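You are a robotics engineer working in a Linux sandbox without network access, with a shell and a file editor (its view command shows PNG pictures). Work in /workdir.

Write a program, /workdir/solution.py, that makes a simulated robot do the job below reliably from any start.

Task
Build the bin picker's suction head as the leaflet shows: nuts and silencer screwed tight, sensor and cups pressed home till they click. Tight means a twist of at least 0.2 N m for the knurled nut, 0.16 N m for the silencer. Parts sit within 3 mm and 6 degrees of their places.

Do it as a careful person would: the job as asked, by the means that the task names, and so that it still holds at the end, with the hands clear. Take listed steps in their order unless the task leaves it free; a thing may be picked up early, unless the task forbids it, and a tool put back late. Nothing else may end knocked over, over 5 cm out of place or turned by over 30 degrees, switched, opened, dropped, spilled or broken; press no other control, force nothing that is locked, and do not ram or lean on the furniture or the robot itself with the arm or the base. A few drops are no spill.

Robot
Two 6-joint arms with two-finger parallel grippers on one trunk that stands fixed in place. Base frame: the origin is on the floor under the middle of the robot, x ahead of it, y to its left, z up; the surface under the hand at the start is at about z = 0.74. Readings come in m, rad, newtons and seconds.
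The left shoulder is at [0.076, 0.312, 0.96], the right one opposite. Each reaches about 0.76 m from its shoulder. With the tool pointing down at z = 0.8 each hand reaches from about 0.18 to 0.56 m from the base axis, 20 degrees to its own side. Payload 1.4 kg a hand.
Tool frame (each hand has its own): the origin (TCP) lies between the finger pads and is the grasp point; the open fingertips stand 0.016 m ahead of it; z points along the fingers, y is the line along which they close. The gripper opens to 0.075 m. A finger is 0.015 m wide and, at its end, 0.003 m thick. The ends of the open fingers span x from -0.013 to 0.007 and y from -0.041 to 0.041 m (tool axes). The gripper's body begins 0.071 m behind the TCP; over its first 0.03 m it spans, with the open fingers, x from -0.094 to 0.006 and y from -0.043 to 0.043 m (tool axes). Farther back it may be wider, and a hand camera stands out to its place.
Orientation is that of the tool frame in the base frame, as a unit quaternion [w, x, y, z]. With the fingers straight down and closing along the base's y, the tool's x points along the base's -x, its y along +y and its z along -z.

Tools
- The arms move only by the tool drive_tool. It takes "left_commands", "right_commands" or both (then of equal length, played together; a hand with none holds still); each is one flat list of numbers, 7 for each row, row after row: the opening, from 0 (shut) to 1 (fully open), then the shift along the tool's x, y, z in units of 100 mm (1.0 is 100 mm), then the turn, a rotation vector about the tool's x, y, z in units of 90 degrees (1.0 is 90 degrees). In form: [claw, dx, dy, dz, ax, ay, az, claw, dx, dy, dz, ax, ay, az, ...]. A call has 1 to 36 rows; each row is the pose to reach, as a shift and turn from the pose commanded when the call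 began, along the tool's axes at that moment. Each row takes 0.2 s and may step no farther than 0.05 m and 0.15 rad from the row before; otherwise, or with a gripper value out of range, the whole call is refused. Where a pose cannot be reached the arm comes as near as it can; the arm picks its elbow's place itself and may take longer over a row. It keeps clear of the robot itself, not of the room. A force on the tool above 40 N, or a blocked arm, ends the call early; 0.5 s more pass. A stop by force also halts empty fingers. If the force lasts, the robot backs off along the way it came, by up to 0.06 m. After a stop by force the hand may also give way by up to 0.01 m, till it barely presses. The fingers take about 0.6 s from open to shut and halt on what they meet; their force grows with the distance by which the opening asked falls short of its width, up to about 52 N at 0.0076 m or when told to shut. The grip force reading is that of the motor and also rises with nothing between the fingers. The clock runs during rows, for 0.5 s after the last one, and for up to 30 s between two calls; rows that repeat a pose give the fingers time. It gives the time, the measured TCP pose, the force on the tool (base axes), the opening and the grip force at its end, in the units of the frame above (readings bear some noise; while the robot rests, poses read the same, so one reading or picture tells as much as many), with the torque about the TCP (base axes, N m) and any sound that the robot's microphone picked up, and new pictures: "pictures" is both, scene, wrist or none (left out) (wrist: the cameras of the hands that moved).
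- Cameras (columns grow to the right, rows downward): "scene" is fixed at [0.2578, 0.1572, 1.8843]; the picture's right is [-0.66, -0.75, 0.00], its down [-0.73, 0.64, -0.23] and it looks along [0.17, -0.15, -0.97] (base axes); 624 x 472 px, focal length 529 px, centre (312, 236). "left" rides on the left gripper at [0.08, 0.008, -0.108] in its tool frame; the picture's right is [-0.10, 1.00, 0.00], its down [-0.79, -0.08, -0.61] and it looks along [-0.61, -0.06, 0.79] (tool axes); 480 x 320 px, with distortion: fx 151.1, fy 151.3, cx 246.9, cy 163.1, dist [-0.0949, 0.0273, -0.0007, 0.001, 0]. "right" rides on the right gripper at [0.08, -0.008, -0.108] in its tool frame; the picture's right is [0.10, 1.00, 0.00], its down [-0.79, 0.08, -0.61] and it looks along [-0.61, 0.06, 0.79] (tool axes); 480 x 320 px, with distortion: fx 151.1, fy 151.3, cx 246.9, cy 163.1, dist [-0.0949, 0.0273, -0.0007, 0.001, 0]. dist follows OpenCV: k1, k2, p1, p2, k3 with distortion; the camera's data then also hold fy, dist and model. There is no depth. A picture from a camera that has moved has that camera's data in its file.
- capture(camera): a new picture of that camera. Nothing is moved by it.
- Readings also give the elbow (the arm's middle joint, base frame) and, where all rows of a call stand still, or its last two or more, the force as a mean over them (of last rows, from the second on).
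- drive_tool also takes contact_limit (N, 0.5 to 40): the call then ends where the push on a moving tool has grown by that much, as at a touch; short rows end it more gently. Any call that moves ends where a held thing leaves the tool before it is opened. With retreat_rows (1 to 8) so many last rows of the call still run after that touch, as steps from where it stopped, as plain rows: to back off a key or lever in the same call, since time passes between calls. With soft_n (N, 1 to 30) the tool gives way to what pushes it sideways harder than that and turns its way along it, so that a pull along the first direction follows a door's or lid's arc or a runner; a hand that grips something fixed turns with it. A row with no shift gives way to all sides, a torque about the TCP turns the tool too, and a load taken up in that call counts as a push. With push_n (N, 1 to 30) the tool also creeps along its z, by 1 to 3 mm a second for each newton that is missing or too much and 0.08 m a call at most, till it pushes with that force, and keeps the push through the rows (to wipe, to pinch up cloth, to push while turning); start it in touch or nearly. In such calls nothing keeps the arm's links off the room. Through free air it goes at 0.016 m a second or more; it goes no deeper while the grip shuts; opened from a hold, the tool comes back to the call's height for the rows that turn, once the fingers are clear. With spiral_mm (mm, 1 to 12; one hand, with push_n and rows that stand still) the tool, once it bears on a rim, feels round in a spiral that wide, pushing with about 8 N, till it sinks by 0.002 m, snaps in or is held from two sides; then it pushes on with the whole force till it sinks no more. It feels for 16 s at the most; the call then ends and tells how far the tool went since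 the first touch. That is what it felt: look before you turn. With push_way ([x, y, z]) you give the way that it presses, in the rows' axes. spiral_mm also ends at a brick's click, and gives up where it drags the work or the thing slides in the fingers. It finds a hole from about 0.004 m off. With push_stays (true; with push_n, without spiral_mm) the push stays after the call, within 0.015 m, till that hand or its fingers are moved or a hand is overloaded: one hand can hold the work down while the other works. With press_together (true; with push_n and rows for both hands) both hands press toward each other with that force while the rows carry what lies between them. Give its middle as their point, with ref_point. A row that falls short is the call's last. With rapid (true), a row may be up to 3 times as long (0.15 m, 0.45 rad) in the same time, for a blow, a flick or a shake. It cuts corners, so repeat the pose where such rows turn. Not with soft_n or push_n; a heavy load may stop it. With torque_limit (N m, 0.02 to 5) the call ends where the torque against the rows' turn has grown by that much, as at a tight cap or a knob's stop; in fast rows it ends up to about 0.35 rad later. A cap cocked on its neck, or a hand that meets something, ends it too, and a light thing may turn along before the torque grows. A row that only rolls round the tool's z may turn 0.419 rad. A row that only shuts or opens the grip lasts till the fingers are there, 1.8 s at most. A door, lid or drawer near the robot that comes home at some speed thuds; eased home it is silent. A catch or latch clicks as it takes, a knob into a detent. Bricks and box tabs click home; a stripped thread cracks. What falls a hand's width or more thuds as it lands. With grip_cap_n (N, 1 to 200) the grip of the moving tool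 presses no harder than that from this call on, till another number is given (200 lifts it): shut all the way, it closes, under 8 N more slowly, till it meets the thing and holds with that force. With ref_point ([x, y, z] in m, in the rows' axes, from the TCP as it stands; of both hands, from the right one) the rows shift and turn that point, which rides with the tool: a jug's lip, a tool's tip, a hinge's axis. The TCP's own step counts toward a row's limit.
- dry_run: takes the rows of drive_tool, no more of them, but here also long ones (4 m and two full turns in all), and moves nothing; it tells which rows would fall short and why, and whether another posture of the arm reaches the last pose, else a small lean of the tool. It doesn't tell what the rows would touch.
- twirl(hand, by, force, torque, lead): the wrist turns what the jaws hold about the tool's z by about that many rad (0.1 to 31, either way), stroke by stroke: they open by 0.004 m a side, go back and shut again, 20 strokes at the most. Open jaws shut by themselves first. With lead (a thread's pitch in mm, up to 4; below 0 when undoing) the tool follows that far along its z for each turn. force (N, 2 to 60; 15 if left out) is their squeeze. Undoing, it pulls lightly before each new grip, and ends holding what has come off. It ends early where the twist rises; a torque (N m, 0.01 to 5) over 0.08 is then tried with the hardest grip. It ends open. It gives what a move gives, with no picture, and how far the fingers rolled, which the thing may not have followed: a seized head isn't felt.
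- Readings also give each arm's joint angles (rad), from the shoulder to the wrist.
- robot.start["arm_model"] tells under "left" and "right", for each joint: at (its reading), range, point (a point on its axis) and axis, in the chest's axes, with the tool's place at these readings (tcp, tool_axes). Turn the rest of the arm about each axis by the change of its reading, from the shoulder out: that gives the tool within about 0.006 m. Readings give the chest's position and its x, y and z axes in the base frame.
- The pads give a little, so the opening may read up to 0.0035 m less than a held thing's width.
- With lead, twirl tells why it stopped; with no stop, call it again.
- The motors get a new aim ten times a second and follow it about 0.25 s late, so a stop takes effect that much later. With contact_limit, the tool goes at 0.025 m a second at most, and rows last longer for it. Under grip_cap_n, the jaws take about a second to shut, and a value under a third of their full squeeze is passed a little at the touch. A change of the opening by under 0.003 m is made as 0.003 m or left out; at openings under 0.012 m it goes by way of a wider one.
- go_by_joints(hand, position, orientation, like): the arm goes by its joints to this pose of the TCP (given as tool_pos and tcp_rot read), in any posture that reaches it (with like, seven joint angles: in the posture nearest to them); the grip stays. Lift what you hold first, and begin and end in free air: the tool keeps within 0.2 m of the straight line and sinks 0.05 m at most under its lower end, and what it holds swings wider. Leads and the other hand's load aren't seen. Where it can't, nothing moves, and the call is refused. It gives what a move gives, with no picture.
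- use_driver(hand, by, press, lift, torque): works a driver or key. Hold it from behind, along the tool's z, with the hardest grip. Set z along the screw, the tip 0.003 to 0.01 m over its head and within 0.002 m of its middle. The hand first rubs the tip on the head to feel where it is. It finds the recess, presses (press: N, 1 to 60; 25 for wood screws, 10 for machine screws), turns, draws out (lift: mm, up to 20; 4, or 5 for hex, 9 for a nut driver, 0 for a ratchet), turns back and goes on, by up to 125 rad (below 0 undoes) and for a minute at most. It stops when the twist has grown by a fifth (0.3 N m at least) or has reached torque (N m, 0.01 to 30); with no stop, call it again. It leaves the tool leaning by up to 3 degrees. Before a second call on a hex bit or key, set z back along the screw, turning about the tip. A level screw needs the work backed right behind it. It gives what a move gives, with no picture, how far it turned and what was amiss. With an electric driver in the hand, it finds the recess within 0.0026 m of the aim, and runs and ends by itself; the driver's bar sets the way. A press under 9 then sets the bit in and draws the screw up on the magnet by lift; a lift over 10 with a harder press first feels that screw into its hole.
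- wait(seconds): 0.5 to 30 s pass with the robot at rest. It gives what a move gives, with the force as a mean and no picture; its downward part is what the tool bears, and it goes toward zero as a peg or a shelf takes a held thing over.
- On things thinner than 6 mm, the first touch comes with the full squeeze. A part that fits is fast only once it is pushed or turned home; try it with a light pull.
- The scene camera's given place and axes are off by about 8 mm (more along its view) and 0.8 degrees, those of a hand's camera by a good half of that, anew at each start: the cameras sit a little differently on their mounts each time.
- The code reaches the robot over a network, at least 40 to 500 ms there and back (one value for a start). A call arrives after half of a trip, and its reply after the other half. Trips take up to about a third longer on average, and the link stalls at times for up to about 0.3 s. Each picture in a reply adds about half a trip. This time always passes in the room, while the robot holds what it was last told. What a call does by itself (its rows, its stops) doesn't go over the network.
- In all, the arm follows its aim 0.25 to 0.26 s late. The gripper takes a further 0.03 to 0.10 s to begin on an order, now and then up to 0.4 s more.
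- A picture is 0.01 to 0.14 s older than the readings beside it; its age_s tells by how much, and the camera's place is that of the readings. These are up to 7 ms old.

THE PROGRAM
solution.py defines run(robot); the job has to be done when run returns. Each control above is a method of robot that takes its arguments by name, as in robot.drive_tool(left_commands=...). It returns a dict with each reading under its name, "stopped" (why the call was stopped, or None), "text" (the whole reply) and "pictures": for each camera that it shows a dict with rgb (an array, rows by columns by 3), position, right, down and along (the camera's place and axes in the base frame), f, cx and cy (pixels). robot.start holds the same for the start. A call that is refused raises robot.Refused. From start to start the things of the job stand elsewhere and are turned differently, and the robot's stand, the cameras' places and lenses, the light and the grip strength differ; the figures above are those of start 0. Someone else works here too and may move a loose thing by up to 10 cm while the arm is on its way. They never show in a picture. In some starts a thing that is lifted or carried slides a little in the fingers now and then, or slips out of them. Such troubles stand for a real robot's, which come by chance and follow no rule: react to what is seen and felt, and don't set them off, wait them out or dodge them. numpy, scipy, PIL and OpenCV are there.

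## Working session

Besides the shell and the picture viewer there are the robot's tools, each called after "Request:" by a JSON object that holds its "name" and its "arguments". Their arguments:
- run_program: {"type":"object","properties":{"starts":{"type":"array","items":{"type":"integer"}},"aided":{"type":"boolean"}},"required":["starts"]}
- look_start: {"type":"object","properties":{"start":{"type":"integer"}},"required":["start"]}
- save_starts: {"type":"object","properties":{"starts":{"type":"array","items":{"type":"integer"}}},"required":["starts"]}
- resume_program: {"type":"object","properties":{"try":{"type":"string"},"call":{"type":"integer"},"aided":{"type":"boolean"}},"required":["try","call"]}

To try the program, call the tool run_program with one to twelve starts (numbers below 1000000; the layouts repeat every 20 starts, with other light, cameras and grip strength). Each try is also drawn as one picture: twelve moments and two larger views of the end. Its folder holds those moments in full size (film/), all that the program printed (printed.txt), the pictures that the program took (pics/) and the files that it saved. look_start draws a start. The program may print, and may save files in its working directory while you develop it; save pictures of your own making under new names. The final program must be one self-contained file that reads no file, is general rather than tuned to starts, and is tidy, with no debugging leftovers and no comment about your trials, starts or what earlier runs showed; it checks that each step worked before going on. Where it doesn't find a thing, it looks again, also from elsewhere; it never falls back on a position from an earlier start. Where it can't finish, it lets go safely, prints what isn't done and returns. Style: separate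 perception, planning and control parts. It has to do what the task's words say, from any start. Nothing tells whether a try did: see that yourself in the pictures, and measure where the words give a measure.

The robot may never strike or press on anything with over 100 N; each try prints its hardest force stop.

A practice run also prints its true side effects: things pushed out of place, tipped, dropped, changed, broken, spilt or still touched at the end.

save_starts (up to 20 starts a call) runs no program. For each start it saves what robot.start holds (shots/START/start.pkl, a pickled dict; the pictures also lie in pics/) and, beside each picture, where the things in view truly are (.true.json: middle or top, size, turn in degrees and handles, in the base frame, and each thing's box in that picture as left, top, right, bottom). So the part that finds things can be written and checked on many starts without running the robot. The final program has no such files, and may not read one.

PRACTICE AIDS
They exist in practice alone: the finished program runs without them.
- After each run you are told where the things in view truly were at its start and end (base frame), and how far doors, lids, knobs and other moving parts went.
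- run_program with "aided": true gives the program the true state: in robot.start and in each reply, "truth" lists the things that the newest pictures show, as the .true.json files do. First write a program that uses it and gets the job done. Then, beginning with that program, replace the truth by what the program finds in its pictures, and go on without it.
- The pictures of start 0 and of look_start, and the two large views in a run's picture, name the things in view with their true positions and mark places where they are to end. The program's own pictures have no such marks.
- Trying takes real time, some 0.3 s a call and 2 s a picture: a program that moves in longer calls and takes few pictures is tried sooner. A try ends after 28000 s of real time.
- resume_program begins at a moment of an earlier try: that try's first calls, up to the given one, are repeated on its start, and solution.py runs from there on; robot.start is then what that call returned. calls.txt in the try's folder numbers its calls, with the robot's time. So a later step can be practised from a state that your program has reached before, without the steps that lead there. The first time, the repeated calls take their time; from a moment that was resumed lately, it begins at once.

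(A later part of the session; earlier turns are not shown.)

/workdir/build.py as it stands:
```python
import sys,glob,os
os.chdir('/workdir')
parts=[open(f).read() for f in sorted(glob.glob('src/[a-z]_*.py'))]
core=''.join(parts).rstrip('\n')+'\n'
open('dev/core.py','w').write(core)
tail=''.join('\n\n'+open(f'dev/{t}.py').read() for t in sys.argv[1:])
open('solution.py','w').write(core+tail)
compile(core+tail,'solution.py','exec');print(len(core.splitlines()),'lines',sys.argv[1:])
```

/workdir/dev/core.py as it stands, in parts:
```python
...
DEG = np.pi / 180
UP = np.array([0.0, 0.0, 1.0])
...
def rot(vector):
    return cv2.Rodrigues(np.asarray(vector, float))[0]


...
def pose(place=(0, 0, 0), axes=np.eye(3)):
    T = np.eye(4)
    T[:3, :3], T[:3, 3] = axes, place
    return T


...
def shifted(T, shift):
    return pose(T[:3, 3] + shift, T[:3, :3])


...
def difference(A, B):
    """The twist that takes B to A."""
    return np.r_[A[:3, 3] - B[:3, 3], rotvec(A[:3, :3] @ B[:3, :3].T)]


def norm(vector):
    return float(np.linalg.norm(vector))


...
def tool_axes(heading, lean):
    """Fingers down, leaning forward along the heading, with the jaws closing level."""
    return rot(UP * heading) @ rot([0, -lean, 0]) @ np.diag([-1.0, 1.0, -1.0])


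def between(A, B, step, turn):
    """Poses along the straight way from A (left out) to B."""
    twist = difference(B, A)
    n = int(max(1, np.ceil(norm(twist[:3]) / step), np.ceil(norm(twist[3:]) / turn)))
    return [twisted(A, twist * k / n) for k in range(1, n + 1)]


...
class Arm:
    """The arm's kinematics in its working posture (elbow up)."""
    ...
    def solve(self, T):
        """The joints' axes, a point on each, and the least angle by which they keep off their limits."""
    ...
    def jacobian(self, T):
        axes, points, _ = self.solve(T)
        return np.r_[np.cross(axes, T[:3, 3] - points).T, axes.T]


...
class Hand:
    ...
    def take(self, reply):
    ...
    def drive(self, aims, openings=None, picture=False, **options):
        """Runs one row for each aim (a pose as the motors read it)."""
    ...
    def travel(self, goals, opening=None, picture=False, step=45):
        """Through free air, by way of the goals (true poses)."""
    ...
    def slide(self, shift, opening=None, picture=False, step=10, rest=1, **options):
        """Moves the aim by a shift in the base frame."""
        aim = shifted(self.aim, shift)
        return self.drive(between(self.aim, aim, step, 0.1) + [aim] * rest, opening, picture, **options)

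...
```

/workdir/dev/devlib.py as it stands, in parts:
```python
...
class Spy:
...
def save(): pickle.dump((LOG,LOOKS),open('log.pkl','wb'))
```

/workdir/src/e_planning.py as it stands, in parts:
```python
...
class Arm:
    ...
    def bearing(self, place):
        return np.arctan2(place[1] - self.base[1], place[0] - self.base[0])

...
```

```bash
cd /workdir/dev; grep -A1 -i spiral ../runs/005_start10/printed.txt | cut -c1-500 | head; grep -B1 -A0 '^time_s' ../runs/005_start10/printed.txt | cut -c1-400 | head -20; cat > an3.py <<'E'
from core import *
import pickle,sys
np.set_printoptions(precision=2,suppress=True,linewidth=220,formatter={'float':lambda x:f'{x:6.2f}'})
def rd(r,h):
    w,x,y,z=r[h+'_tcp_rot'];return pose(np.array(r[h+'_tool_pos'])*1e3,Rotation.from_quat([x,y,z,w]).as_matrix())
def series(LOG,h,stop=999):
    st=LOG[0][2];A=Arm(st,h);aim=rd(st,h);out=[]
    prev=aim
    for i,(name,kw,r,*_) in enumerate(LOG[1:stop],1):
        if h+'_commands' not in kw: continue
        rows=np.array(kw[h+'_commands']).reshape(-1,7);a0=aim
        path=[a0@pose(x[1:4]*100,rot(x[4:]*90*DEG)) for x in rows];aim=path[-1]
        T=rd(r,h);J=A.jacobian(T)
        e=np.linalg.solve(J,difference(aim,T))
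        k=[p for p in [a0]+path if norm(difference(p,aim)[:3])>.01]
        last=np.linalg.solve(J,difference(aim,k[-1])) if k else np.zeros(6)
        F=np.r_[r[h+'_wrist_force'],np.array(r[h+'_moment'])*1e3]
        out.append(dict(i=i,e=e*1e3,last=last*1e3,moved=np.linalg.solve(J,difference(T,prev))*1e3,tau=J.T@F/1e3,n=len(rows),T=T,aim=aim,J=J));prev=T
    return out
if __name__=='__main__':
    LOG,_=pickle.load(open('../runs/005_start10/log.pkl','rb'))
    S=series(LOG,'right',57)
    for s in S: print(s['i'],s['n'],'e',s['e'],'moved',s['moved'][:4],'tau',s['tau'])
E
python3 an3.py
```

```text
[6] down t=12.4 w=31.9 F=[-0.5 -0.3  1.1] M=[-0.01  0.    0.05] r-a=[ 0.28 -0.45 -0.64] off=[ 0.93 -1.08 -0.27] [-0.06  0.08  0.11] TRUE=[ 476. -180.  757.] tilt=0 yaw=-90.0 est-true=[0. 0. 0.]
time_s: 15.3
--
[49] down t=76.8 w=31.8 F=[-1.3 -0.1  1.4] M=[ 0.01  0.03 -0.01] r-a=[-1.72  0.49 -0.49] off=[-0.34  1.06 -0.46] [ 0.09 -0.07  0.19] TRUE=[ 476. -264.  757.] tilt=0 yaw=-90.0 est-true=[0. 0. 0.]
time_s: 79.5
--
[56] touch t=89.1 w=16.6 F=[1.3 0.6 0. ] M=[-0.02  0.03  0.01] r-a=[-2.13 -0.47 -4.66] off=[0.93 1.52 0.31] [ 0.01 -0.06  0.27] TRUE=[566.  -8. 817.] tilt=1 yaw=-65.0 est-true=[ 0.74 -0.66  0.31]
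time_s: 108.5
--
[63] touch t=115.9 w=16.6 F=[-0.5  0.4  2.5] M=[ 0.1  -0.11  0.01] r-a=[-16.8   -2.86 -40.37] off=[-9.74 -9.1  -0.42] [-1.94  2.66  0.06] TRUE=[555. -19. 817.] tilt=1 yaw=-69.0 est-true=[ 0.11 -0.99 -0.65]
time_s: 133.6
--
[70] touch t=141.1 w=16.6 F=[-4.  -1.3  1.9] M=[-0.06  0.01 -0.02] r-a=[-20.54  -9.6  -35.27] off=[-5.76  2.57 -0.65] [-0.    0.71  0.45] TRUE=[560.  -7. 817.] tilt=1 yaw=-69.0 est-true=[-0.23 -0.59 -0.7 ]
time_s: 159.0
2 7 e [  1.41   1.83   4.50  -4.37  -3.50   1.98] moved [447.01 343.76  14.65 -631.19] tau [ -0.08   0.36   1.64   1.27  -0.06  -0.01]
3 6 e [ -0.68   4.39  -1.08   2.80  -1.11   1.95] moved [320.17 546.10 -805.95 146.68] tau [  0.09   0.86   1.59   1.06   0.09  -0.01]
4 9 e [ -1.27   4.90  -1.25   2.81   4.98  -3.98] moved [-262.20 200.11 598.26 -1152.65] tau [  0.12  -0.62  -0.71  -0.31   0.05   0.05]
5 5 e [ -2.14   3.33  -1.64   1.23   5.65  -0.61] moved [ -1.35 132.07  -9.08 -112.98] tau [ -0.07  -0.26  -0.03  -0.00  -0.04  -0.03]
6 2 e [ -0.79   0.36   4.41  -4.02   3.42   2.65] moved [  2.80   1.48  -3.08  -5.22] tau [ -0.01  -0.34  -0.06  -0.02   0.00  -0.05]
7 5 e [ -0.01  -0.07   3.50  -2.30   1.78   0.66] moved [ -0.78   0.44   0.90  -1.73] tau [  0.05   0.12   0.03  -0.02   0.01  -0.02]
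8 14 e [ -1.65  -4.84   9.85  -4.96   3.90   1.10] moved [236.81 2377.97 -5001.47 2622.57] tau [  0.34  -0.82  -1.51  -1.48   0.12   0.02]
9 3 e [  3.46  -2.07  10.42 -13.26   0.24   4.05] moved [  2.33   0.04  37.51 -41.09] tau [  0.27  -0.19   0.04   0.15   0.06  -0.03]
10 2 e [  1.09  -6.60  18.84 -16.69   3.54   2.02] moved [  5.06   7.18  -8.65  -5.24] tau [ -0.22   1.74   3.24   3.04  -0.06  -0.10]
11 2 e [ -0.26  -3.78  14.82 -10.58   1.57   1.20] moved [ -2.76  -3.59   6.46  -5.53] tau [  0.02  -0.13   0.02   0.12  -0.01   0.02]
12 2 e [ -0.96  -3.91   3.95  -2.75   1.27   3.00] moved [ -2.46   0.81  10.17  -3.75] tau [ -0.15   0.11   0.30   0.29  -0.07  -0.05]
13 6 e [ -0.81   8.10   1.49  -3.29   0.18   3.47] moved [ -0.10  -2.27  33.88 -40.61] tau [ -0.26  -0.12   0.03   0.11  -0.08   0.02]
14 4 e [ -1.57   4.17 -14.11  13.44   4.06   1.28] moved [ -0.71   4.54 -33.04  36.73] tau [ -0.05   0.63   0.68   0.49  -0.02  -0.02]
15 2 e [ -2.17  -2.29  13.96 -11.21   7.09   1.07] moved [ -0.19  18.07 -66.32  48.44] tau [ -0.25   1.50   1.99   1.69  -0.05  -0.04]
16 8 e [ -1.20   8.56  24.97 -29.75   5.87   0.20] moved [ -0.89   1.87  41.36 -46.55] tau [  0.32  -0.97   0.17   0.73   0.03   0.03]
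17 3 e [  3.20   3.29   1.03   0.51  -0.90   4.06] moved [ -1.42   0.71  -5.15   4.75] tau [  0.17  -1.59  -2.96  -2.75   0.01   0.06]
18 2 e [  2.13 -12.61   4.79  10.04   0.13   2.42] moved [  5.94  -8.07  17.24  -5.48] tau [ -1.07  -0.21  -0.68  -0.74  -0.27  -0.08]
19 2 e [  2.62 -12.13   4.88  -3.45  -0.38   0.48] moved [ -0.52 -17.80   4.47  22.54] tau [ -0.27   0.51   0.27   0.05  -0.06  -0.04]
20 2 e [  0.10  -5.95   6.19  -5.66   3.09  -0.26] moved [  2.04  -6.45   0.21 -11.77] tau [  0.48  -0.58  -1.04  -0.95   0.14   0.07]
21 2 e [ -0.75   3.09  -3.82   1.54  -1.22  -1.66] moved [ -5.58  -1.08   7.35  -6.33] tau [  0.26  -1.01  -2.75  -2.75   0.03   0.04]
22 8 e [ -1.36   0.15  13.22 -11.51   1.61  -1.15] moved [  0.70  18.79  26.52 -46.36] tau [  0.49   0.15   0.22   0.16   0.14   0.04]
23 4 e [ -0.21 -12.36  -4.51  19.85  -0.98  -1.36] moved [ -1.46   0.66 -20.94  25.11] tau [  0.45   1.05   0.33  -0.18   0.11   0.03]
24 2 e [  2.74  -9.78  -9.97  10.45  -3.71  -2.38] moved [  3.73  -0.05 -33.73  47.19] tau [ -0.13   0.74   0.02  -0.40  -0.05  -0.02]
25 2 e [  3.03  -8.89  14.66 -12.98  -2.05  -2.76] moved [  2.83   1.63 -30.77  14.26] tau [ -0.30   0.12   0.22   0.21  -0.06  -0.00]
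26 2 e [  1.93  -0.87   4.45  -6.36   1.04  -3.69] moved [  0.78  -3.88  28.78 -26.62] tau [ -0.37   0.31   0.57   0.54  -0.06  -0.03]
27 8 e [  2.02  10.17  14.33 -20.00   0.88  -2.29] moved [ -0.02   2.95  35.88 -46.13] tau [ -0.69  -1.27  -0.73  -0.18  -0.15  -0.04]
28 3 e [  0.73   2.48  -2.70   1.86   4.33  -2.61] moved [ -2.29  10.10 -29.80  34.21] tau [  0.08   0.70   0.65   0.42  -0.02  -0.03]
29 2 e [ -0.72  12.80 -28.29  19.17   3.69   1.92] moved [ -1.72   3.80 -26.41  17.68] tau [  0.04   1.49   2.38   2.12  -0.01   0.01]
30 2 e [ -1.31  12.85 -25.00  18.12  -0.43   4.34] moved [ -2.46  15.50 -39.82  24.47] tau [  0.26  -0.55  -0.16   0.10   0.03   0.02]
31 2 e [ -0.97  -4.13  13.81  -9.93  -0.84   2.22] moved [ -0.84  19.72 -40.40  28.70] tau [  0.38  -0.66  -0.38  -0.11   0.11   0.03]
32 7 e [ -0.09   9.62  19.02 -26.47  -2.50   2.47] moved [ -0.81  -5.32  42.76 -39.86] tau [  0.21  -2.06  -1.04  -0.12   0.03   0.03]
33 3 e [  0.73  -5.68  19.22 -18.24  -6.24   1.57] moved [  2.57   4.56 -13.30  12.46] tau [ -0.22  -0.23   0.36   0.60  -0.04  -0.03]
34 2 e [  2.72 -14.77   9.97  -4.13  -5.39   4.13] moved [  4.60 -22.64  49.99 -29.89] tau [ -0.43   0.02  -0.37  -0.47  -0.07  -0.05]
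35 2 e [  4.53  -3.13 -10.76  10.65  -4.03   2.85] moved [  0.86 -23.90  15.45  -2.66] tau [ -0.28   0.49   0.21  -0.01  -0.06  -0.02]
36 2 e [  2.73   7.27 -17.16  12.36  -0.26  -0.88] moved [  2.95   3.32 -19.73  18.21] tau [ -0.35  -0.12   0.09   0.18  -0.10  -0.03]
37 2 e [ -0.18   3.47  -5.72   1.03   0.65  -0.92] moved [ -1.77  14.43 -16.66  10.92] tau [ -0.39  -0.29  -0.38  -0.31  -0.11  -0.01]
38 7 e [  0.67  10.42   6.68   2.32  -0.63  -0.46] moved [ -0.78   3.83  31.29 -55.75] tau [  0.25  -0.75  -0.27   0.08   0.07   0.02]
39 3 e [ -2.35   3.65  -4.04   8.82   1.98  -3.57] moved [ -0.32  -1.67 -13.98  43.36] tau [  0.69  -0.98  -2.19  -2.13   0.18   0.07]
40 2 e [ -1.66  -9.15  18.57 -16.89   2.71  -4.42] moved [ -7.53   7.55 -28.43  25.62] tau [ -0.28   0.59   0.83   0.72  -0.07   0.03]
41 2 e [ -1.19  -9.32   9.63 -11.46   3.20  -5.56] moved [  0.26  -9.32  23.16 -25.47] tau [ -0.26  -0.12  -0.07  -0.02  -0.11  -0.02]
42 2 e [ -0.99  -4.64  -8.77   4.70   2.87   3.28] moved [  0.27  -9.44  20.03 -18.82] tau [  0.21   0.34   0.18   0.03   0.04   0.04]
43 6 e [ -1.16   4.67   6.40  -8.14   3.12   2.59] moved [  0.24   0.37  21.39 -33.40] tau [  0.72  -0.26   0.04   0.19   0.18   0.07]
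44 3 e [ -2.21   7.59  -9.43   6.49   4.51   2.12] moved [  1.05  -2.68  15.37 -14.41] tau [  0.19  -0.56  -0.61  -0.41   0.04   0.05]
45 4 e [ -1.53   1.38 -29.10  19.01   3.24   2.87] moved [ -0.79  -2.87 -61.68  77.90] tau [ -0.09   0.46   0.34   0.16  -0.02   0.01]
46 14 e [ -0.69   1.38   9.14  -8.70   4.43  -2.30] moved [-857.88 -113.93 318.86  54.23] tau [  0.19  -0.45  -0.99  -0.57   0.03  -0.02]
47 5 e [  2.55   6.36   2.00  -2.25   1.77   2.20] moved [  5.35  75.87  35.22 -115.06] tau [ -0.19  -0.06  -0.69  -0.46  -0.07  -0.03]
48 2 e [  1.87   6.41  -3.98   0.22  -0.16  -3.06] moved [  6.78   4.24  -4.26  10.20] tau [  0.14   0.28   0.55   0.31   0.06   0.00]
49 2 e [ -1.17   5.70  -4.44   0.63  -0.61  -2.09] moved [ -1.58   0.38  -2.94  -1.55] tau [ -0.00  -0.28   0.21   0.24   0.01   0.01]
50 5 e [  0.20   4.15  -0.17  -4.60   0.53  -0.51] moved [ -1.37   1.55  -4.27   5.24] tau [ -0.03  -0.46  -0.02   0.13  -0.04  -0.04]
51 15 e [  0.99  17.34 -16.06   6.87   2.77  -0.84] moved [286.21 1621.34 -3446.42 1803.35] tau [  0.27   0.01   0.17   0.22   0.06   0.03]
52 3 e [  2.42  12.97 -16.58   2.36   5.78  -3.58] moved [  5.19  57.31 -41.16  -0.53] tau [  0.25   0.62   1.01   0.96   0.08  -0.00]
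53 2 e [  2.20   8.47 -13.31   5.47   3.54  -2.84] moved [  0.43   6.56 -17.53   1.10] tau [ -0.21  -0.34   0.08   0.34  -0.04   0.02]
54 2 e [ -0.44  -2.25   4.29  -4.55   3.18  -3.60] moved [  0.88   1.29  -3.99   5.14] tau [ -0.03  -1.85  -3.06  -2.90   0.00   0.02]
55 2 e [  0.65  -2.44  -4.40   4.86  -0.29  -0.87] moved [ -4.70  -5.96  14.96 -11.13] tau [  0.40  -1.91  -3.42  -3.31   0.08   0.09]
56 3 e [  0.35   8.47 -22.69  12.61  -0.70   1.20] moved [  0.32 -10.45  36.63 -26.56] tau [ -0.06  -0.14  -0.31  -0.30  -0.02  -0.01]
```

```bash
cd /workdir; python3 - <<'E'
import pickle
LOG,_=pickle.load(open('runs/005_start10/log.pkl','rb'))
print(LOG[57][2]['text']);print(LOG[64][2]['text'][-400:])
E
cat > dev/x4.py <<'E'
def run(robot):
    robot=Spy(robot)
    try: exp(robot)
    finally: save()
def exp(robot):
    L,R=Hand(robot,'left'),Hand(robot,'right');h=R
    L.travel([pose((300,420,980),tool_axes(0,15*DEG))])
    P=pose((566,-10,880),tool_axes(30*DEG,33*DEG))
    h.drive(between(h.aim,shifted(P,UP*30),40,.14));h.drive(between(h.aim,P,40,.14))
    az=h.arm.bearing(P[:3,3]);F=rot(UP*az)
    def show(tag):
        e=np.linalg.solve(h.arm.jacobian(h.read),difference(h.aim,h.read))*1e3
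        print(f'{tag:22s} t={robot.last["time_s"]:6.1f}',F.T@difference(h.read,h.aim)[:3],e)
    for d in((0,0,20),(0,0,-20),(10,0,0),(-10,0,0),(0,10,0),(0,-10,0)):
        for step in(20,2):
            h.slide(F@d,step=step,rest=0);show(f'{d} step {step}')
            for k in range(3): h.drive([h.aim]);show('   hold')
            if step==20: h.slide(-F@d,step=20,rest=0);show('back')
    h.take(robot.wait(seconds=5));show('wait')
    for k in range(12): h.slide(-UP*1,rest=0);show('down 1')
    for k in range(12): h.slide(UP*1,rest=0);show('up 1')
E
python3 build.py devlib x4
```

```text
time_s: 108.5
left_tool_pos: [0.299, 0.4207, 0.9807]
left_tcp_rot: [0.131, -0.004, 0.991, 0.003]
left_wrist_force: [0.4, 0.5, 0.4]
left_mean force: [-0.27, -0.33, -0.01]
left_moment: [0.01, -0.02, 0.02]
left_width: 0.075
left_finger_force: 0.0
left_joint angles: [-0.464, -0.086, 0.0, 1.89, 1.1, 1.461, -0.445]
left_elbow: [0.058, 0.2989, 1.223]
right_tool_pos: [0.5688, -0.0046, 0.8298]
right_tcp_rot: [0.333, -0.21, 0.916, 0.082]
right_wrist_force: [-2.0, -1.2, 8.0]
right_mean force: [1.25, 0.52, 7.16]
right_moment: [0.08, -0.17, 0.03]
right_width: 0.0166
right_finger_force: 22.4
right_joint angles: [0.532, 0.909, 0.0, 1.227, 0.307, 1.613, 0.065]
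right_elbow: [0.2572, -0.184, 1.1219]
right joints allow a turn about the tool's z of: [1.92, -2.094]
the right tool went since the first touch: [0.0003, 0.0006, -0.0013]
chest position: [0.0001, -0.0, 0.9599]
chest axes: [[1.0, 0.0, 0.0002], [0.0, 1.0, 0.0], [-0.0002, 0.0, 1.0]]
-0.03]
right_width: 0.0166
right_finger_force: 22.2
right_joint angles: [0.524, 1.026, 0.0, 0.899, 0.752, 1.614, 0.065]
right_elbow: [0.2728, -0.177, 1.0969]
right joints allow a turn about the tool's z of: [1.92, -2.094]
the right tool went since the first touch: [0.0004, 0.0005, -0.0003]
chest position: [0.0001, -0.0, 0.9599]
chest axes: [[1.0, 0.0, 0.0002], [0.0, 1.0, 0.0], [-0.0002, 0.0, 1.0]]
782 lines ['devlib', 'x4']
```

Request:
{"name": "run_program", "arguments": {"starts": [10,3], "aided": true}}

```text
start 10: the program ran to its end; ended at 81 s after 82 calls; force stops 0; side effects: none; picture: runs/006_start10/film.png
truly, at the start (base frame, m): filter cartridge middle [0.476, -0.18, 0.757], turned -90.0 degrees; filter cartridge middle [0.476, -0.264, 0.757], turned -90.0 degrees; filter cartridge middle [0.476, -0.306, 0.757], turned -90.0 degrees; filter cartridge middle [0.476, -0.39, 0.757], turned -90.0 degrees; ejector nozzle middle [0.476, -0.222, 0.764], turned -90.0 degrees; gasket middle [0.581, -0.305, 0.756], turned -90.0 degrees; cup plate middle [0.581, 0.405, 0.769], turned -90.0 degrees; knurled nut middle [0.41, 0.049, 0.748], turned -75.0 degrees; knurled nut middle [0.492, 0.157, 0.748], turned -123.0 degrees; silencer middle [0.478, -0.027, 0.758], turned -58.0 degrees; proximity sensor middle [0.476, -0.348, 0.766], turned -90.0 degrees; large suction cup middle [0.476, 0.478, 0.763], turned -90.0 degrees; small suction cup middle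 [0.476, 0.416, 0.763], turned -90.0 degrees; small suction cup middle [0.476, 0.292, 0.763], turned -90.0 degrees; large suction cup middle [0.476, 0.354, 0.763], turned -90.0 degrees
truly, at the end (base frame, m): filter cartridge middle [0.476, -0.18, 0.757], turned -90.0 degrees; filter cartridge middle [0.476, -0.264, 0.757], turned -90.0 degrees; filter cartridge middle [0.476, -0.306, 0.757], turned -90.0 degrees; filter cartridge middle [0.476, -0.39, 0.757], turned -90.0 degrees; ejector nozzle middle [0.476, -0.222, 0.764], turned -90.0 degrees; gasket middle [0.581, -0.305, 0.756], turned -90.0 degrees; cup plate middle [0.581, 0.405, 0.769], turned -90.0 degrees; knurled nut middle [0.41, 0.049, 0.748], turned -75.0 degrees; knurled nut middle [0.492, 0.157, 0.748], turned -123.0 degrees; silencer middle [0.478, -0.027, 0.758], turned -58.0 degrees; proximity sensor middle [0.476, -0.348, 0.766], turned -90.0 degrees; large suction cup middle [0.476, 0.478, 0.763], turned -90.0 degrees; small suction cup middle [0.476, 0.416, 0.763], turned -90.0 degrees; small suction cup middle [0.476, 0.292, 0.763], turned -90.0 degrees; large suction cup middle [0.476, 0.354, 0.763], turned -90.0 degrees; leaflet middle [0.762, 0.02, 0.873], turned -97.0 degrees
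13 -7.49  6.7  -5.37  4.32  0.35]
   hold                t=  55.6 [-0.28  0.51 -2.4 ] [-2.13 -7.49  6.7  -5.37  4.32  0.35]
   hold                t=  56.4 [-0.28  0.51 -2.3 ] [-2.13 -7.48  7.08 -5.76  4.32  0.35]
wait                   t=  61.9 [-0.3   0.29 -2.3 ] [-1.71 -7.39  6.91 -5.68  4.1   0.71]
down 1                 t=  62.7 [-0.3   0.29 -1.3 ] [-1.71 -7.27 10.65 -9.54  4.1   0.71]
down 1                 t=  63.6 [-0.48  0.97 -2.3 ] [-3.   -6.21  4.71 -4.66  4.78 -0.38]
down 1                 t=  64.4 [ 0.09  0.76 -0.3 ] [-2.76 -6.09 11.55 -9.22  5.01  0.48]
down 1                 t=  65.2 [ 0.05  0.09 -0.7 ] [-1.5  -5.85  9.51 -7.41  4.33  1.54]
down 1                 t=  66.0 [0.14 0.04 0.2 ] [ -1.24  -9.83  21.39 -17.72   3.85   1.1 ]
down 1                 t=  66.8 [0.14 0.04 1.2 ] [ -1.41  -6.06  17.43 -15.13   4.28   1.62]
down 1                 t=  67.6 [1.05 0.43 2.5 ] [-2.02 -2.96 14.57 -9.31  4.23  1.01]
down 1                 t=  68.4 [-0.01 -0.22 -0.3 ] [-0.94 -5.85 11.25 -9.55  4.71 -0.34]
down 1                 t=  69.2 [0.14 0.04 1.5 ] [ -1.59  -2.92  12.04 -10.88   5.42  -0.24]
down 1                 t=  70.0 [ 0.26 -0.15  1.8 ] [ -1.22  -3.79  14.9  -13.01   4.67   1.93]
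down 1                 t=  70.8 [0.15 0.26 1.6 ] [ -1.99  -3.07  12.78 -11.6    5.09   1.28]
down 1                 t=  71.5 [0.25 0.43 2.2 ] [ -2.32  -3.5   15.96 -14.36   5.26   1.  ]
up 1                   t=  72.3 [0.55 0.15 1.5 ] [ -1.78  -5.64  17.17 -13.43   4.97   1.46]
up 1                   t=  73.1 [0.5  0.06 0.9 ] [ -1.62  -5.52  14.56 -10.94   4.88   1.59]
up 1                   t=  73.9 [ 0.27  0.07 -0.1 ] [-1.64 -4.39  8.48 -5.99  4.9   1.57]
up 1                   t=  74.7 [ 0.05  0.09 -0.7 ] [-1.67 -3.16  3.81 -2.55  4.91  1.55]
up 1                   t=  75.5 [-0.05 -0.09 -2.  ] [-1.17 -5.51  3.72 -1.96  4.15  1.81]
up 1                   t=  76.3 [ 0.6   0.23 -0.7 ] [ -1.78  -9.38  16.1  -10.48   4.48   1.31]
up 1                   t=  77.1 [ 0.11  0.4  -1.2 ] [-2.08 -6.35  8.46 -5.87  4.64  1.05]
up 1                   t=  77.9 [ 0.19  0.12 -1.8 ] [ -1.41 -10.47  14.67 -10.35   3.93   0.97]
up 1                   t=  78.7 [ 0.14  0.04 -2.5 ] [-1.41 -6.77  4.09 -1.07  4.28  1.62]
up 1                   t=  79.5 [-0.27 -0.07 -3.5 ] [-1.04 -7.79  2.9  -1.26  3.73  1.28]
up 1                   t=  80.3 [-0.45  0.03 -3.3 ] [-1.22 -6.59  1.45 -1.02  3.83  1.12]
up 1                   t=  81.0 [-0.41 -0.11 -4.  ] [-0.97 -6.94 -0.68  1.46  3.7   1.34]

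start 3: the program ran to its end; ended at 93 s after 82 calls; force stops 0; side effects: none; picture: runs/006_start3/film.png
truly, at the start (base frame, m): filter cartridge middle [0.476, -0.18, 0.757], turned -90.0 degrees; filter cartridge middle [0.476, -0.264, 0.757], turned -90.0 degrees; filter cartridge middle [0.476, -0.306, 0.757], turned -90.0 degrees; filter cartridge middle [0.476, -0.39, 0.757], turned -90.0 degrees; ejector nozzle middle [0.476, -0.222, 0.764], turned -90.0 degrees; gasket middle [0.581, -0.305, 0.756], turned -90.0 degrees; cup plate middle [0.581, 0.405, 0.769], turned -90.0 degrees; knurled nut middle [0.497, 0.025, 0.748], turned -95.0 degrees; knurled nut middle [0.429, 0.217, 0.748], turned -124.0 degrees; silencer middle [0.499, -0.111, 0.758], turned -87.0 degrees; proximity sensor middle [0.476, -0.348, 0.766], turned -90.0 degrees; large suction cup middle [0.476, 0.478, 0.763], turned -90.0 degrees; small suction cup middle [0.476, 0.416, 0.763], turned -90.0 degrees; small suction cup middle [0.476, 0.292, 0.763], turned -90.0 degrees; large suction cup middle [0.476, 0.354, 0.763], turned -90.0 degrees
truly, at the end (base frame, m): filter cartridge middle [0.476, -0.18, 0.757], turned -90.0 degrees; filter cartridge middle [0.476, -0.264, 0.757], turned -90.0 degrees; filter cartridge middle [0.476, -0.306, 0.757], turned -90.0 degrees; filter cartridge middle [0.476, -0.39, 0.757], turned -90.0 degrees; ejector nozzle middle [0.476, -0.222, 0.764], turned -90.0 degrees; gasket middle [0.581, -0.305, 0.756], turned -90.0 degrees; cup plate middle [0.581, 0.405, 0.769], turned -90.0 degrees; knurled nut middle [0.497, 0.025, 0.748], turned -95.0 degrees; knurled nut middle [0.429, 0.217, 0.748], turned -124.0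 degrees; silencer middle [0.499, -0.111, 0.758], turned -87.0 degrees; proximity sensor middle [0.476, -0.348, 0.766], turned -90.0 degrees; large suction cup middle [0.476, 0.478, 0.763], turned -90.0 degrees; small suction cup middle [0.476, 0.416, 0.763], turned -90.0 degrees; small suction cup middle [0.476, 0.292, 0.763], turned -90.0 degrees; large suction cup middle [0.476, 0.354, 0.763], turned -90.0 degrees; leaflet middle [0.798, -0.063, 0.873], turned -99.0 degrees
-1.89]
   hold                t=  62.3 [-0.31  1.67 -2.8 ] [-2.45 -5.24  0.39  0.19 -1.07 -1.53]
   hold                t=  63.3 [-0.31  1.67 -2.8 ] [-2.45 -5.24  0.39  0.19 -1.07 -1.53]
   hold                t=  64.2 [-0.31  1.67 -2.7 ] [-2.45 -5.23  0.75 -0.2  -1.07 -1.53]
wait                   t=  70.0 [-0.22  1.63 -2.5 ] [-2.53 -3.07 -3.15  3.4  -0.53 -1.45]
down 1                 t=  70.9 [-0.01  1.39 -1.9 ] [-2.08 -4.34  1.59 -0.07 -0.78 -1.08]
down 1                 t=  71.9 [ 0.4  1.5 -0.1] [-2.3  -5.74 11.09 -7.48 -0.26 -2.62]
down 1                 t=  72.9 [-0.26  0.96 -1.3 ] [-1.26 -1.87 -0.84  0.43 -1.37  0.11]
down 1                 t=  73.8 [-0.15  1.35  0.1 ] [-2.01 -2.31  5.54 -5.51 -0.96 -0.52]
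down 1                 t=  74.7 [0.41 0.92 0.6 ] [-1.37 -2.9   7.89 -5.26 -0.27 -1.69]
down 1                 t=  75.7 [0.31 1.55 0.7 ] [-2.39 -4.91 12.71 -9.93 -0.21 -2.7 ]
down 1                 t=  76.7 [-1.09  1.32 -2.  ] [-2.24 -3.55  1.25 -4.73  0.17 -0.96]
down 1                 t=  77.6 [-0.82  1.39 -1.4 ] [-1.92 -1.82 -0.44 -2.41 -1.36 -1.08]
down 1                 t=  78.5 [-1.44  1.52 -2.6 ] [-2.62 -1.67 -4.64 -0.71  0.37 -1.28]
down 1                 t=  79.5 [-1.09  1.32 -2.  ] [-1.78 -0.41 -5.46  1.19 -1.43 -0.97]
down 1                 t=  80.4 [-1.09  1.32 -1.  ] [-1.78 -0.03 -2.19 -2.45 -1.43 -0.97]
down 1                 t=  81.5 [-0.4   0.92  1.2 ] [-1.19 -0.24  6.06 -8.1  -1.41  0.17]
up 1                   t=  82.4 [-0.41  0.7  -0.1 ] [-0.79 -1.16  2.76 -4.27 -0.93 -1.84]
up 1                   t=  83.5 [0.15 1.07 0.9 ] [-1.63 -1.25  6.05 -5.23 -0.67 -0.06]
up 1                   t=  84.5 [0.22 0.79 0.1 ] [-1.12 -1.96  4.21 -2.68 -0.95  0.37]
up 1                   t=  85.4 [1.74 0.62 2.4 ] [-0.67 -1.54  9.99 -2.13 -1.17 -0.73]
up 1                   t=  86.3 [1.35 0.95 1.5 ] [-1.11 -2.15  8.33 -1.86 -1.97  0.6 ]
up 1                   t=  87.3 [0.66 0.54 1.1 ] [-0.21 -1.01  5.47 -2.39 -2.26 -1.13]
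up 1                   t=  88.2 [0.53 0.73 0.3 ] [-0.56 -0.41  1.18  1.3  -2.07 -1.42]
up 1                   t=  89.2 [ 0.53  0.73 -0.7 ] [-0.56 -0.65 -2.35  5.07 -2.07 -1.42]
up 1                   t=  90.1 [ 0.32  0.97 -0.5 ] [-0.82 -2.09  1.88  0.28 -2.97  0.07]
up 1                   t=  91.0 [-0.09  0.86 -1.9 ] [-1.07 -3.09 -0.95  1.75 -1.47  0.27]
up 1                   t=  92.0 [-0.46  0.61 -2.6 ] [-0.44 -3.47 -2.33  1.66 -2.3   0.66]
up 1                   t=  92.9 [-0.46  0.61 -3.6 ] [-0.44 -4.43 -4.31  4.06 -2.15  0.16]
```

```bash
cd /workdir; paste <(cut -c1-110 runs/006*/printed.txt) <(cut -c32-110 runs/007*/printed.txt) | expand -t 105
```

```text
(0, 0, 20) step 20     t=   7.2 [-1.02 -0.57 -1.4 ] [  1.61   4.34 -12.85   6.36  -2.37   0.67]          
   hold                t=   7.9 [-1.08 -0.88 -1.6 ] [  2.2    4.84 -14.56   7.58  -2.69   1.16]          
   hold                t=   8.7 [-1.08 -0.88 -1.6 ] [  2.2    4.84 -14.56   7.58  -2.69   1.16]          
   hold                t=   9.5 [-1.03 -0.79 -1.6 ] [  2.03   4.49 -13.91   7.28  -2.6    1.03]          
back                   t=  10.3 [ 0.3  -1.09  2.4 ] [ 2.72  3.95  0.71 -0.75 -3.38  1.46]                
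(0, 0, 20) step 2      t=  12.9 [-0.17 -0.71 -0.4 ] [ 1.88 -2.46  3.85 -3.68 -3.06  2.75]                
   hold                t=  13.7 [-0.11 -0.4  -0.9 ] [ 1.29 -2.68  2.26 -1.88 -2.75  2.26]                
   hold                t=  14.5 [-0.06 -0.31 -0.9 ] [ 1.13 -3.04  2.95 -2.2  -2.66  2.12]                
   hold                t=  15.3 [-0.06 -0.31 -0.9 ] [ 1.13 -3.04  2.95 -2.2  -2.66  2.12]                
(0, 0, -20) step 20    t=  16.1 [ 0.66 -0.26  3.4 ] [ 1.18  2.21  7.74 -5.64 -3.24  2.52]                
   hold                t=  16.9 [ 0.57 -0.21  3.3 ] [ 1.09  2.79  6.27 -4.75 -3.19  2.44]                
   hold                t=  17.7 [ 0.57 -0.21  3.3 ] [ 1.09  2.79  6.27 -4.75 -3.19  2.44]                
   hold                t=  18.5 [ 0.62 -0.12  3.3 ] [ 0.92  2.46  6.88 -5.03 -3.09  2.3 ]                
back                   t=  19.2 [-0.52 -2.12 -1.5 ] [ 4.53 -0.15 -4.69  2.13 -3.8   2.64]                
(0, 0, -20) step 2     t=  21.8 [ 0.66 -0.26  3.4 ] [ 1.18  2.21  7.74 -5.64 -3.24  2.52]                
   hold                t=  22.6 [ 0.66 -0.26  3.4 ] [  1.34  -1.42  15.41 -12.08  -3.65   2.01]          
   hold                t=  23.4 [ 0.66 -0.26  3.4 ] [  1.34  -1.42  15.41 -12.08  -3.65   2.01]          
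   hold                t=  24.2 [ 0.66 -0.26  3.3 ] [  1.34  -1.42  15.   -11.68  -3.65   2.01]          
(10, 0, 0) step 20     t=  25.0 [0.08 0.1  2.6 ] [ 0.65  1.77  6.23 -6.1  -3.28  1.44]                   
   hold                t=  25.8 [0.17 0.05 2.9 ] [ 0.74  0.89  9.1  -8.08 -3.33  1.52]                   
   hold                t=  26.6 [0.17 0.05 2.8 ] [ 0.74  0.95  8.6  -7.63 -3.33  1.52]                   
   hold                t=  27.4 [0.17 0.05 2.8 ] [ 0.74  0.95  8.6  -7.63 -3.33  1.52]                   
back                   t=  28.2 [-0.19 -1.74 -4.2 ] [  3.67 -12.51   9.95  -6.35  -3.46   3.92]          
(10, 0, 0) step 2      t=  29.8 [0.53 0.07 2.3 ] [ 0.54  2.8   2.19 -0.67 -2.88  1.98]                   
   hold                t=  30.6 [0.53 0.07 2.5 ] [ 0.54  2.71  3.15 -1.55 -2.88  1.98]                   
   hold                t=  31.4 [0.53 0.07 2.5 ] [ 0.54  2.71  3.15 -1.55 -2.88  1.98]                   
   hold                t=  32.2 [0.53 0.07 2.5 ] [ 0.54  2.71  3.15 -1.55 -2.88  1.98]                   
(-10, 0, 0) step 20    t=  33.0 [-1.43  0.13 -6.3 ] [  0.51 -11.25   0.8   -2.84  -3.14   2.33]          
   hold                t=  33.8 [-1.56  0.09 -6.7 ] [  0.58 -10.47  -2.24  -0.58  -3.18   2.39]          
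   hold                t=  34.6 [-1.56  0.09 -6.7 ] [  0.58 -10.47  -2.24  -0.58  -3.18   2.39]          
   hold                t=  35.4 [-1.48  0.04 -6.6 ] [  0.67 -11.01  -0.84  -1.44  -3.23   2.47]          
back                   t=  36.2 [0.43 0.7  4.1 ] [-0.96  9.62 -5.03  3.43 -1.07  1.02]                   
(-10, 0, 0) step 2     t=  37.8 [ 0.47 -0.39 -2.6 ] [  1.6  -13.4   17.16 -10.47  -4.27   3.61]          
   hold                t=  38.5 [-0.01 -0.22 -3.1 ] [  1.3  -10.19   9.17  -5.68  -4.11   3.36]          
   hold                t=  39.3 [-0.01 -0.22 -3.1 ] [  0.83 -13.51  16.18 -11.56  -1.95   1.5 ]          
   hold                t=  40.1 [-0.01 -0.22 -3.1 ] [  0.83 -13.51  16.18 -11.56  -1.95   1.5 ]          
(0, 10, 0) step 20     t=  40.9 [-0.51 -0.83 -2.8 ] [ 1.23 -8.23  7.05 -6.48 -0.47  4.29]                
   hold                t=  41.7 [-0.64 -0.87 -3.3 ] [ 2.09 -9.38  7.7  -7.32 -3.3   4.34]                
   hold                t=  42.5 [-0.64 -0.87 -3.3 ] [ 2.09 -9.38  7.7  -7.32 -3.3   4.34]                
   hold                t=  43.3 [-0.64 -0.87 -3.3 ] [ 2.09 -9.38  7.7  -7.32 -3.3   4.34]                
back                   t=  44.1 [-0.04  0.94 -2.9 ] [ -2.78 -12.01  13.85  -9.86   4.17  -0.35]          
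(0, 10, 0) step 2      t=  45.9 [-0.45 -0.52 -2.1 ] [ 1.1  -4.27  1.39 -1.87 -1.88  4.31]                
   hold                t=  46.7 [-0.49 -0.61 -2.4 ] [ 1.43 -7.51  7.12 -6.75 -2.43  3.93]                
   hold                t=  47.5 [-0.49 -0.61 -2.4 ] [ 1.43 -7.51  7.12 -6.75 -2.43  3.93]                
   hold                t=  48.2 [-0.45 -0.52 -2.4 ] [ 1.27 -7.85  7.75 -7.05 -2.35  3.8 ]                
(0, -10, 0) step 20    t=  49.0 [-0.25  1.98 -2.5 ] [-4.27 -6.49  4.12 -2.9   2.93  0.37]                
   hold                t=  49.8 [-0.25  1.98 -2.8 ] [ -4.11 -10.1   10.55  -8.12   2.48  -0.14]          
   hold                t=  50.6 [-0.21  1.85 -2.8 ] [ -3.85 -10.34  11.    -8.32   2.35   0.07]          
   hold                t=  51.4 [-0.26  1.76 -2.8 ] [ -3.69 -10.    10.37  -8.03   2.26   0.21]          
back                   t=  52.2 [-0.47 -2.58 -2.5 ] [ 4.34 -5.31  2.06 -2.4  -1.09  5.22]                
(0, -10, 0) step 2     t=  54.0 [-0.2   0.46 -1.9 ] [-1.41 -7.26  8.09 -6.49  2.08  0.42]                
   hold                t=  54.8 [-0.28  0.51 -2.4 ] [-2.13 -7.49  6.7  -5.37  4.32  0.35]                
   hold                t=  55.6 [-0.28  0.51 -2.4 ] [-2.13 -7.49  6.7  -5.37  4.32  0.35]                
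   hold                t=  56.4 [-0.28  0.51 -2.3 ] [-2.13 -7.48  7.08 -5.76  4.32  0.35]                
wait                   t=  61.9 [-0.3   0.29 -2.3 ] [-1.71 -7.39  6.91 -5.68  4.1   0.71]                
down 1                 t=  62.7 [-0.3   0.29 -1.3 ] [-1.71 -7.27 10.65 -9.54  4.1   0.71]                
down 1                 t=  63.6 [-0.48  0.97 -2.3 ] [-3.   -6.21  4.71 -4.66  4.78 -0.38]                
down 1                 t=  64.4 [ 0.09  0.76 -0.3 ] [-2.76 -6.09 11.55 -9.22  5.01  0.48]                
down 1                 t=  65.2 [ 0.05  0.09 -0.7 ] [-1.5  -5.85  9.51 -7.41  4.33  1.54]                
down 1                 t=  66.0 [0.14 0.04 0.2 ] [ -1.24  -9.83  21.39 -17.72   3.85   1.1 ]             
down 1                 t=  66.8 [0.14 0.04 1.2 ] [ -1.41  -6.06  17.43 -15.13   4.28   1.62]             
down 1                 t=  67.6 [1.05 0.43 2.5 ] [-2.02 -2.96 14.57 -9.31  4.23  1.01]                   
down 1                 t=  68.4 [-0.01 -0.22 -0.3 ] [-0.94 -5.85 11.25 -9.55  4.71 -0.34]                
down 1                 t=  69.2 [0.14 0.04 1.5 ] [ -1.59  -2.92  12.04 -10.88   5.42  -0.24]             
down 1                 t=  70.0 [ 0.26 -0.15  1.8 ] [ -1.22  -3.79  14.9  -13.01   4.67   1.93]          
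down 1                 t=  70.8 [0.15 0.26 1.6 ] [ -1.99  -3.07  12.78 -11.6    5.09   1.28]             
down 1                 t=  71.5 [0.25 0.43 2.2 ] [ -2.32  -3.5   15.96 -14.36   5.26   1.  ]             
up 1                   t=  72.3 [0.55 0.15 1.5 ] [ -1.78  -5.64  17.17 -13.43   4.97   1.46]             
up 1                   t=  73.1 [0.5  0.06 0.9 ] [ -1.62  -5.52  14.56 -10.94   4.88   1.59]             
up 1                   t=  73.9 [ 0.27  0.07 -0.1 ] [-1.64 -4.39  8.48 -5.99  4.9   1.57]                
up 1                   t=  74.7 [ 0.05  0.09 -0.7 ] [-1.67 -3.16  3.81 -2.55  4.91  1.55]                
up 1                   t=  75.5 [-0.05 -0.09 -2.  ] [-1.17 -5.51  3.72 -1.96  4.15  1.81]                
up 1                   t=  76.3 [ 0.6   0.23 -0.7 ] [ -1.78  -9.38  16.1  -10.48   4.48   1.31]          
up 1                   t=  77.1 [ 0.11  0.4  -1.2 ] [-2.08 -6.35  8.46 -5.87  4.64  1.05]                
up 1                   t=  77.9 [ 0.19  0.12 -1.8 ] [ -1.41 -10.47  14.67 -10.35   3.93   0.97]          
up 1                   t=  78.7 [ 0.14  0.04 -2.5 ] [-1.41 -6.77  4.09 -1.07  4.28  1.62]                
up 1                   t=  79.5 [-0.27 -0.07 -3.5 ] [-1.04 -7.79  2.9  -1.26  3.73  1.28]                
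up 1                   t=  80.3 [-0.45  0.03 -3.3 ] [-1.22 -6.59  1.45 -1.02  3.83  1.12]                
up 1                   t=  81.0 [-0.41 -0.11 -4.  ] [-0.97 -6.94 -0.68  1.46  3.7   1.34]                
(0, 0, 20) step 20     t=   6.9 [-3.21  0.23 -5.4 ] [  1.87  11.9  -40.88  21.7   -7.55  -1.09]          
   hold                t=   7.8 [-3.4  0.1 -5. ] [  2.1   13.09 -41.49  21.12  -7.68  -0.88]             
   hold                t=   8.8 [-3.4  0.1 -4.9] [  2.1   13.09 -41.09  20.72  -7.68  -0.88]             
   hold                t=   9.7 [-3.31  0.05 -4.9 ] [  2.2   12.53 -40.05  20.25  -7.73  -0.8 ]          
back                   t=  10.7 [-2.29  0.62 -0.3 ] [  0.8    9.97 -18.53   5.4   -6.68   0.61]          
(0, 0, 20) step 2      t=  13.5 [ 0.46 -0.61  2.3 ] [ 2.44  3.9  -0.    1.04 -5.23  1.16]                
   hold                t=  14.4 [ 0.46 -0.61  2.4 ] [ 2.44  3.85  0.5   0.6  -5.23  1.16]                
   hold                t=  15.3 [ 0.46 -0.61  2.4 ] [ 2.44  3.85  0.5   0.6  -5.23  1.16]                
   hold                t=  16.3 [ 0.46 -0.61  2.4 ] [ 2.44  3.85  0.5   0.6  -5.23  1.16]                
(0, 0, -20) step 20    t=  17.2 [-0.59 -1.62 -1.2 ] [ 4.55 -5.07  6.84 -7.71 -6.63  1.85]                
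   hold                t=  18.1 [-0.62 -1.49 -1.2 ] [ 4.29 -4.81  6.37 -7.49 -6.5   1.63]                
   hold                t=  19.0 [-0.62 -1.49 -1.2 ] [ 4.29 -4.81  6.37 -7.49 -6.5   1.63]                
   hold                t=  19.9 [-0.62 -1.49 -1.2 ] [ 4.29 -4.81  6.37 -7.49 -6.5   1.63]                
back                   t=  20.9 [ 0.48 -0.97  0.3 ] [ 3.31  1.26 -2.27  3.93 -6.75  3.6 ]                
(0, 0, -20) step 2     t=  23.6 [-0.31 -1.55 -2.6 ] [ 4.24 -4.32 -0.79  1.03 -5.99  1.72]                
   hold                t=  24.6 [-0.24 -0.21 -1.9 ] [ 2.36 -3.38 -0.1   0.29 -7.53  1.93]                
   hold                t=  25.5 [-0.32 -0.16 -1.9 ] [ 2.27 -2.81 -1.15  0.78 -7.48  1.86]                
   hold                t=  26.4 [-0.32 -0.16 -1.9 ] [ 2.27 -2.81 -1.15  0.78 -7.48  1.86]                
(10, 0, 0) step 20     t=  27.4 [0.89 0.1  4.1 ] [ 1.41  8.75 -3.98  4.77 -6.26  2.35]                   
   hold                t=  28.3 [0.99 0.27 4.5 ] [ 1.09  7.78 -0.55  2.32 -6.08  2.08]                   
   hold                t=  29.3 [0.99 0.27 4.5 ] [ 1.09  7.78 -0.55  2.32 -6.08  2.08]                   
   hold                t=  30.2 [0.99 0.27 4.4 ] [ 1.09  7.82 -1.04  2.76 -6.08  2.08]                   
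back                   t=  31.1 [-0.48  0.16 -6.3 ] [  1.39 -22.48  23.01 -17.06  -6.44   2.31]          
(10, 0, 0) step 2      t=  32.9 [ 0.96 -0.18  3.  ] [ 2.23  0.69  8.57 -3.99 -7.53  2.27]                
   hold                t=  33.8 [ 0.96 -0.18  3.2 ] [ 2.07  4.11  2.17  0.85 -6.95  2.27]                
   hold                t=  34.8 [ 0.96 -0.18  3.2 ] [ 2.07  4.11  2.17  0.85 -6.95  2.27]                
   hold                t=  35.7 [ 0.96 -0.18  3.2 ] [ 2.07  4.11  2.17  0.85 -6.95  2.27]                
(-10, 0, 0) step 20    t=  36.8 [-0.76  0.89 -5.3 ] [  0.32 -13.22   7.91  -6.46  -6.91   1.61]          
   hold                t=  37.8 [-0.81  0.   -5.4 ] [ 1.82 -9.96  0.7  -0.51 -6.69  1.15]                
   hold                t=  38.7 [-0.81  0.   -5.3 ] [ 1.82 -9.93  1.05 -0.89 -6.69  1.15]                
   hold                t=  39.8 [-0.81  0.   -5.3 ] [ 1.82 -9.93  1.05 -0.89 -6.69  1.15]                
back                   t=  40.7 [1.97 0.17 4.5 ] [ 1.57  7.6  -1.87  8.   -7.23  2.17]                   
(-10, 0, 0) step 2     t=  42.5 [-0.81  0.   -3.5 ] [ 1.67 -7.07  2.22 -3.23 -6.65  3.01]                
   hold                t=  43.4 [-0.89  0.05 -3.9 ] [ 1.58 -6.58 -0.27 -1.22 -6.6   2.93]                
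   hold                t=  44.3 [-0.89  0.05 -3.9 ] [ 1.58 -6.58 -0.27 -1.22 -6.6   2.93]                
   hold                t=  45.3 [-0.89  0.05 -3.9 ] [ 1.58 -6.58 -0.27 -1.22 -6.6   2.93]                
(0, 10, 0) step 20     t=  46.2 [-1.08  0.18 -3.6 ] [ 1.34 -5.2  -1.68 -1.09 -6.6   2.64]                
   hold                t=  47.1 [-1.18  0.01 -3.8 ] [ 1.66 -4.58 -3.63  0.24 -6.77  2.92]                
   hold                t=  48.0 [-1.18  0.01 -3.8 ] [ 1.66 -4.58 -3.63  0.24 -6.77  2.92]                
   hold                t=  49.0 [-1.13  0.1  -3.8 ] [ 1.5  -4.91 -3.01 -0.05 -6.69  2.78]                
back                   t=  49.9 [-0.82  2.2  -3.1 ] [-2.63 -4.22 -2.17  0.22 -3.87 -0.51]                
(0, 10, 0) step 2      t=  51.9 [ 0.65 -1.03 -1.2 ] [ 3.79 -6.31  7.51 -2.58 -8.38  5.1 ]                
   hold                t=  52.9 [ 0.96 -1.1  -0.3 ] [ 3.72 -5.29  8.44 -2.52 -7.29  3.33]                
   hold                t=  53.8 [ 1.01 -1.01 -0.3 ] [ 3.56 -5.63  9.07 -2.81 -7.2   3.2 ]                
   hold                t=  54.7 [ 1.01 -1.01 -0.3 ] [ 3.56 -5.63  9.07 -2.81 -7.2   3.2 ]                
(0, -10, 0) step 20    t=  55.7 [1.16 2.22 0.3 ] [-2.69 -3.47  6.59 -0.3  -4.01  0.44]                   
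   hold                t=  56.6 [0.91 1.78 0.  ] [-2.34 -6.14 11.47 -5.41 -2.69  0.65]                   
   hold                t=  57.6 [0.99 1.74 0.  ] [-2.24 -6.72 12.55 -5.91 -2.74  0.73]                   
   hold                t=  58.5 [0.99 1.74 0.  ] [-2.24 -6.72 12.55 -5.91 -2.74  0.73]                   
back                   t=  59.5 [ 0.89 -1.41 -0.7 ] [ 4.31 -4.9   6.11 -0.59 -7.61  3.82]                
(0, -10, 0) step 2     t=  61.4 [-0.29  1.9  -2.4 ] [-2.87 -5.27  2.01 -1.42 -0.85 -1.89]                
   hold                t=  62.3 [-0.31  1.67 -2.8 ] [-2.45 -5.24  0.39  0.19 -1.07 -1.53]                
   hold                t=  63.3 [-0.31  1.67 -2.8 ] [-2.45 -5.24  0.39  0.19 -1.07 -1.53]                
   hold                t=  64.2 [-0.31  1.67 -2.7 ] [-2.45 -5.23  0.75 -0.2  -1.07 -1.53]                
wait                   t=  70.0 [-0.22  1.63 -2.5 ] [-2.53 -3.07 -3.15  3.4  -0.53 -1.45]                
down 1                 t=  70.9 [-0.01  1.39 -1.9 ] [-2.08 -4.34  1.59 -0.07 -0.78 -1.08]                
down 1                 t=  71.9 [ 0.4  1.5 -0.1] [-2.3  -5.74 11.09 -7.48 -0.26 -2.62]                   
down 1                 t=  72.9 [-0.26  0.96 -1.3 ] [-1.26 -1.87 -0.84  0.43 -1.37  0.11]                
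down 1                 t=  73.8 [-0.15  1.35  0.1 ] [-2.01 -2.31  5.54 -5.51 -0.96 -0.52]                
down 1                 t=  74.7 [0.41 0.92 0.6 ] [-1.37 -2.9   7.89 -5.26 -0.27 -1.69]                   
down 1                 t=  75.7 [0.31 1.55 0.7 ] [-2.39 -4.91 12.71 -9.93 -0.21 -2.7 ]                   
down 1                 t=  76.7 [-1.09  1.32 -2.  ] [-2.24 -3.55  1.25 -4.73  0.17 -0.96]                
down 1                 t=  77.6 [-0.82  1.39 -1.4 ] [-1.92 -1.82 -0.44 -2.41 -1.36 -1.08]                
down 1                 t=  78.5 [-1.44  1.52 -2.6 ] [-2.62 -1.67 -4.64 -0.71  0.37 -1.28]                
down 1                 t=  79.5 [-1.09  1.32 -2.  ] [-1.78 -0.41 -5.46  1.19 -1.43 -0.97]                
down 1                 t=  80.4 [-1.09  1.32 -1.  ] [-1.78 -0.03 -2.19 -2.45 -1.43 -0.97]                
down 1                 t=  81.5 [-0.4   0.92  1.2 ] [-1.19 -0.24  6.06 -8.1  -1.41  0.17]                
up 1                   t=  82.4 [-0.41  0.7  -0.1 ] [-0.79 -1.16  2.76 -4.27 -0.93 -1.84]                
up 1                   t=  83.5 [0.15 1.07 0.9 ] [-1.63 -1.25  6.05 -5.23 -0.67 -0.06]                   
up 1                   t=  84.5 [0.22 0.79 0.1 ] [-1.12 -1.96  4.21 -2.68 -0.95  0.37]                   
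up 1                   t=  85.4 [1.74 0.62 2.4 ] [-0.67 -1.54  9.99 -2.13 -1.17 -0.73]                   
up 1                   t=  86.3 [1.35 0.95 1.5 ] [-1.11 -2.15  8.33 -1.86 -1.97  0.6 ]                   
up 1                   t=  87.3 [0.66 0.54 1.1 ] [-0.21 -1.01  5.47 -2.39 -2.26 -1.13]                   
up 1                   t=  88.2 [0.53 0.73 0.3 ] [-0.56 -0.41  1.18  1.3  -2.07 -1.42]                   
up 1                   t=  89.2 [ 0.53  0.73 -0.7 ] [-0.56 -0.65 -2.35  5.07 -2.07 -1.42]                
up 1                   t=  90.1 [ 0.32  0.97 -0.5 ] [-0.82 -2.09  1.88  0.28 -2.97  0.07]                
up 1                   t=  91.0 [-0.09  0.86 -1.9 ] [-1.07 -3.09 -0.95  1.75 -1.47  0.27]                
up 1                   t=  92.0 [-0.46  0.61 -2.6 ] [-0.44 -3.47 -2.33  1.66 -2.3   0.66]                
up 1                   t=  92.9 [-0.46  0.61 -3.6 ] [-0.44 -4.43 -4.31  4.06 -2.15  0.16]                cut: 'runs/007*/printed.txt': No such file or directory
```

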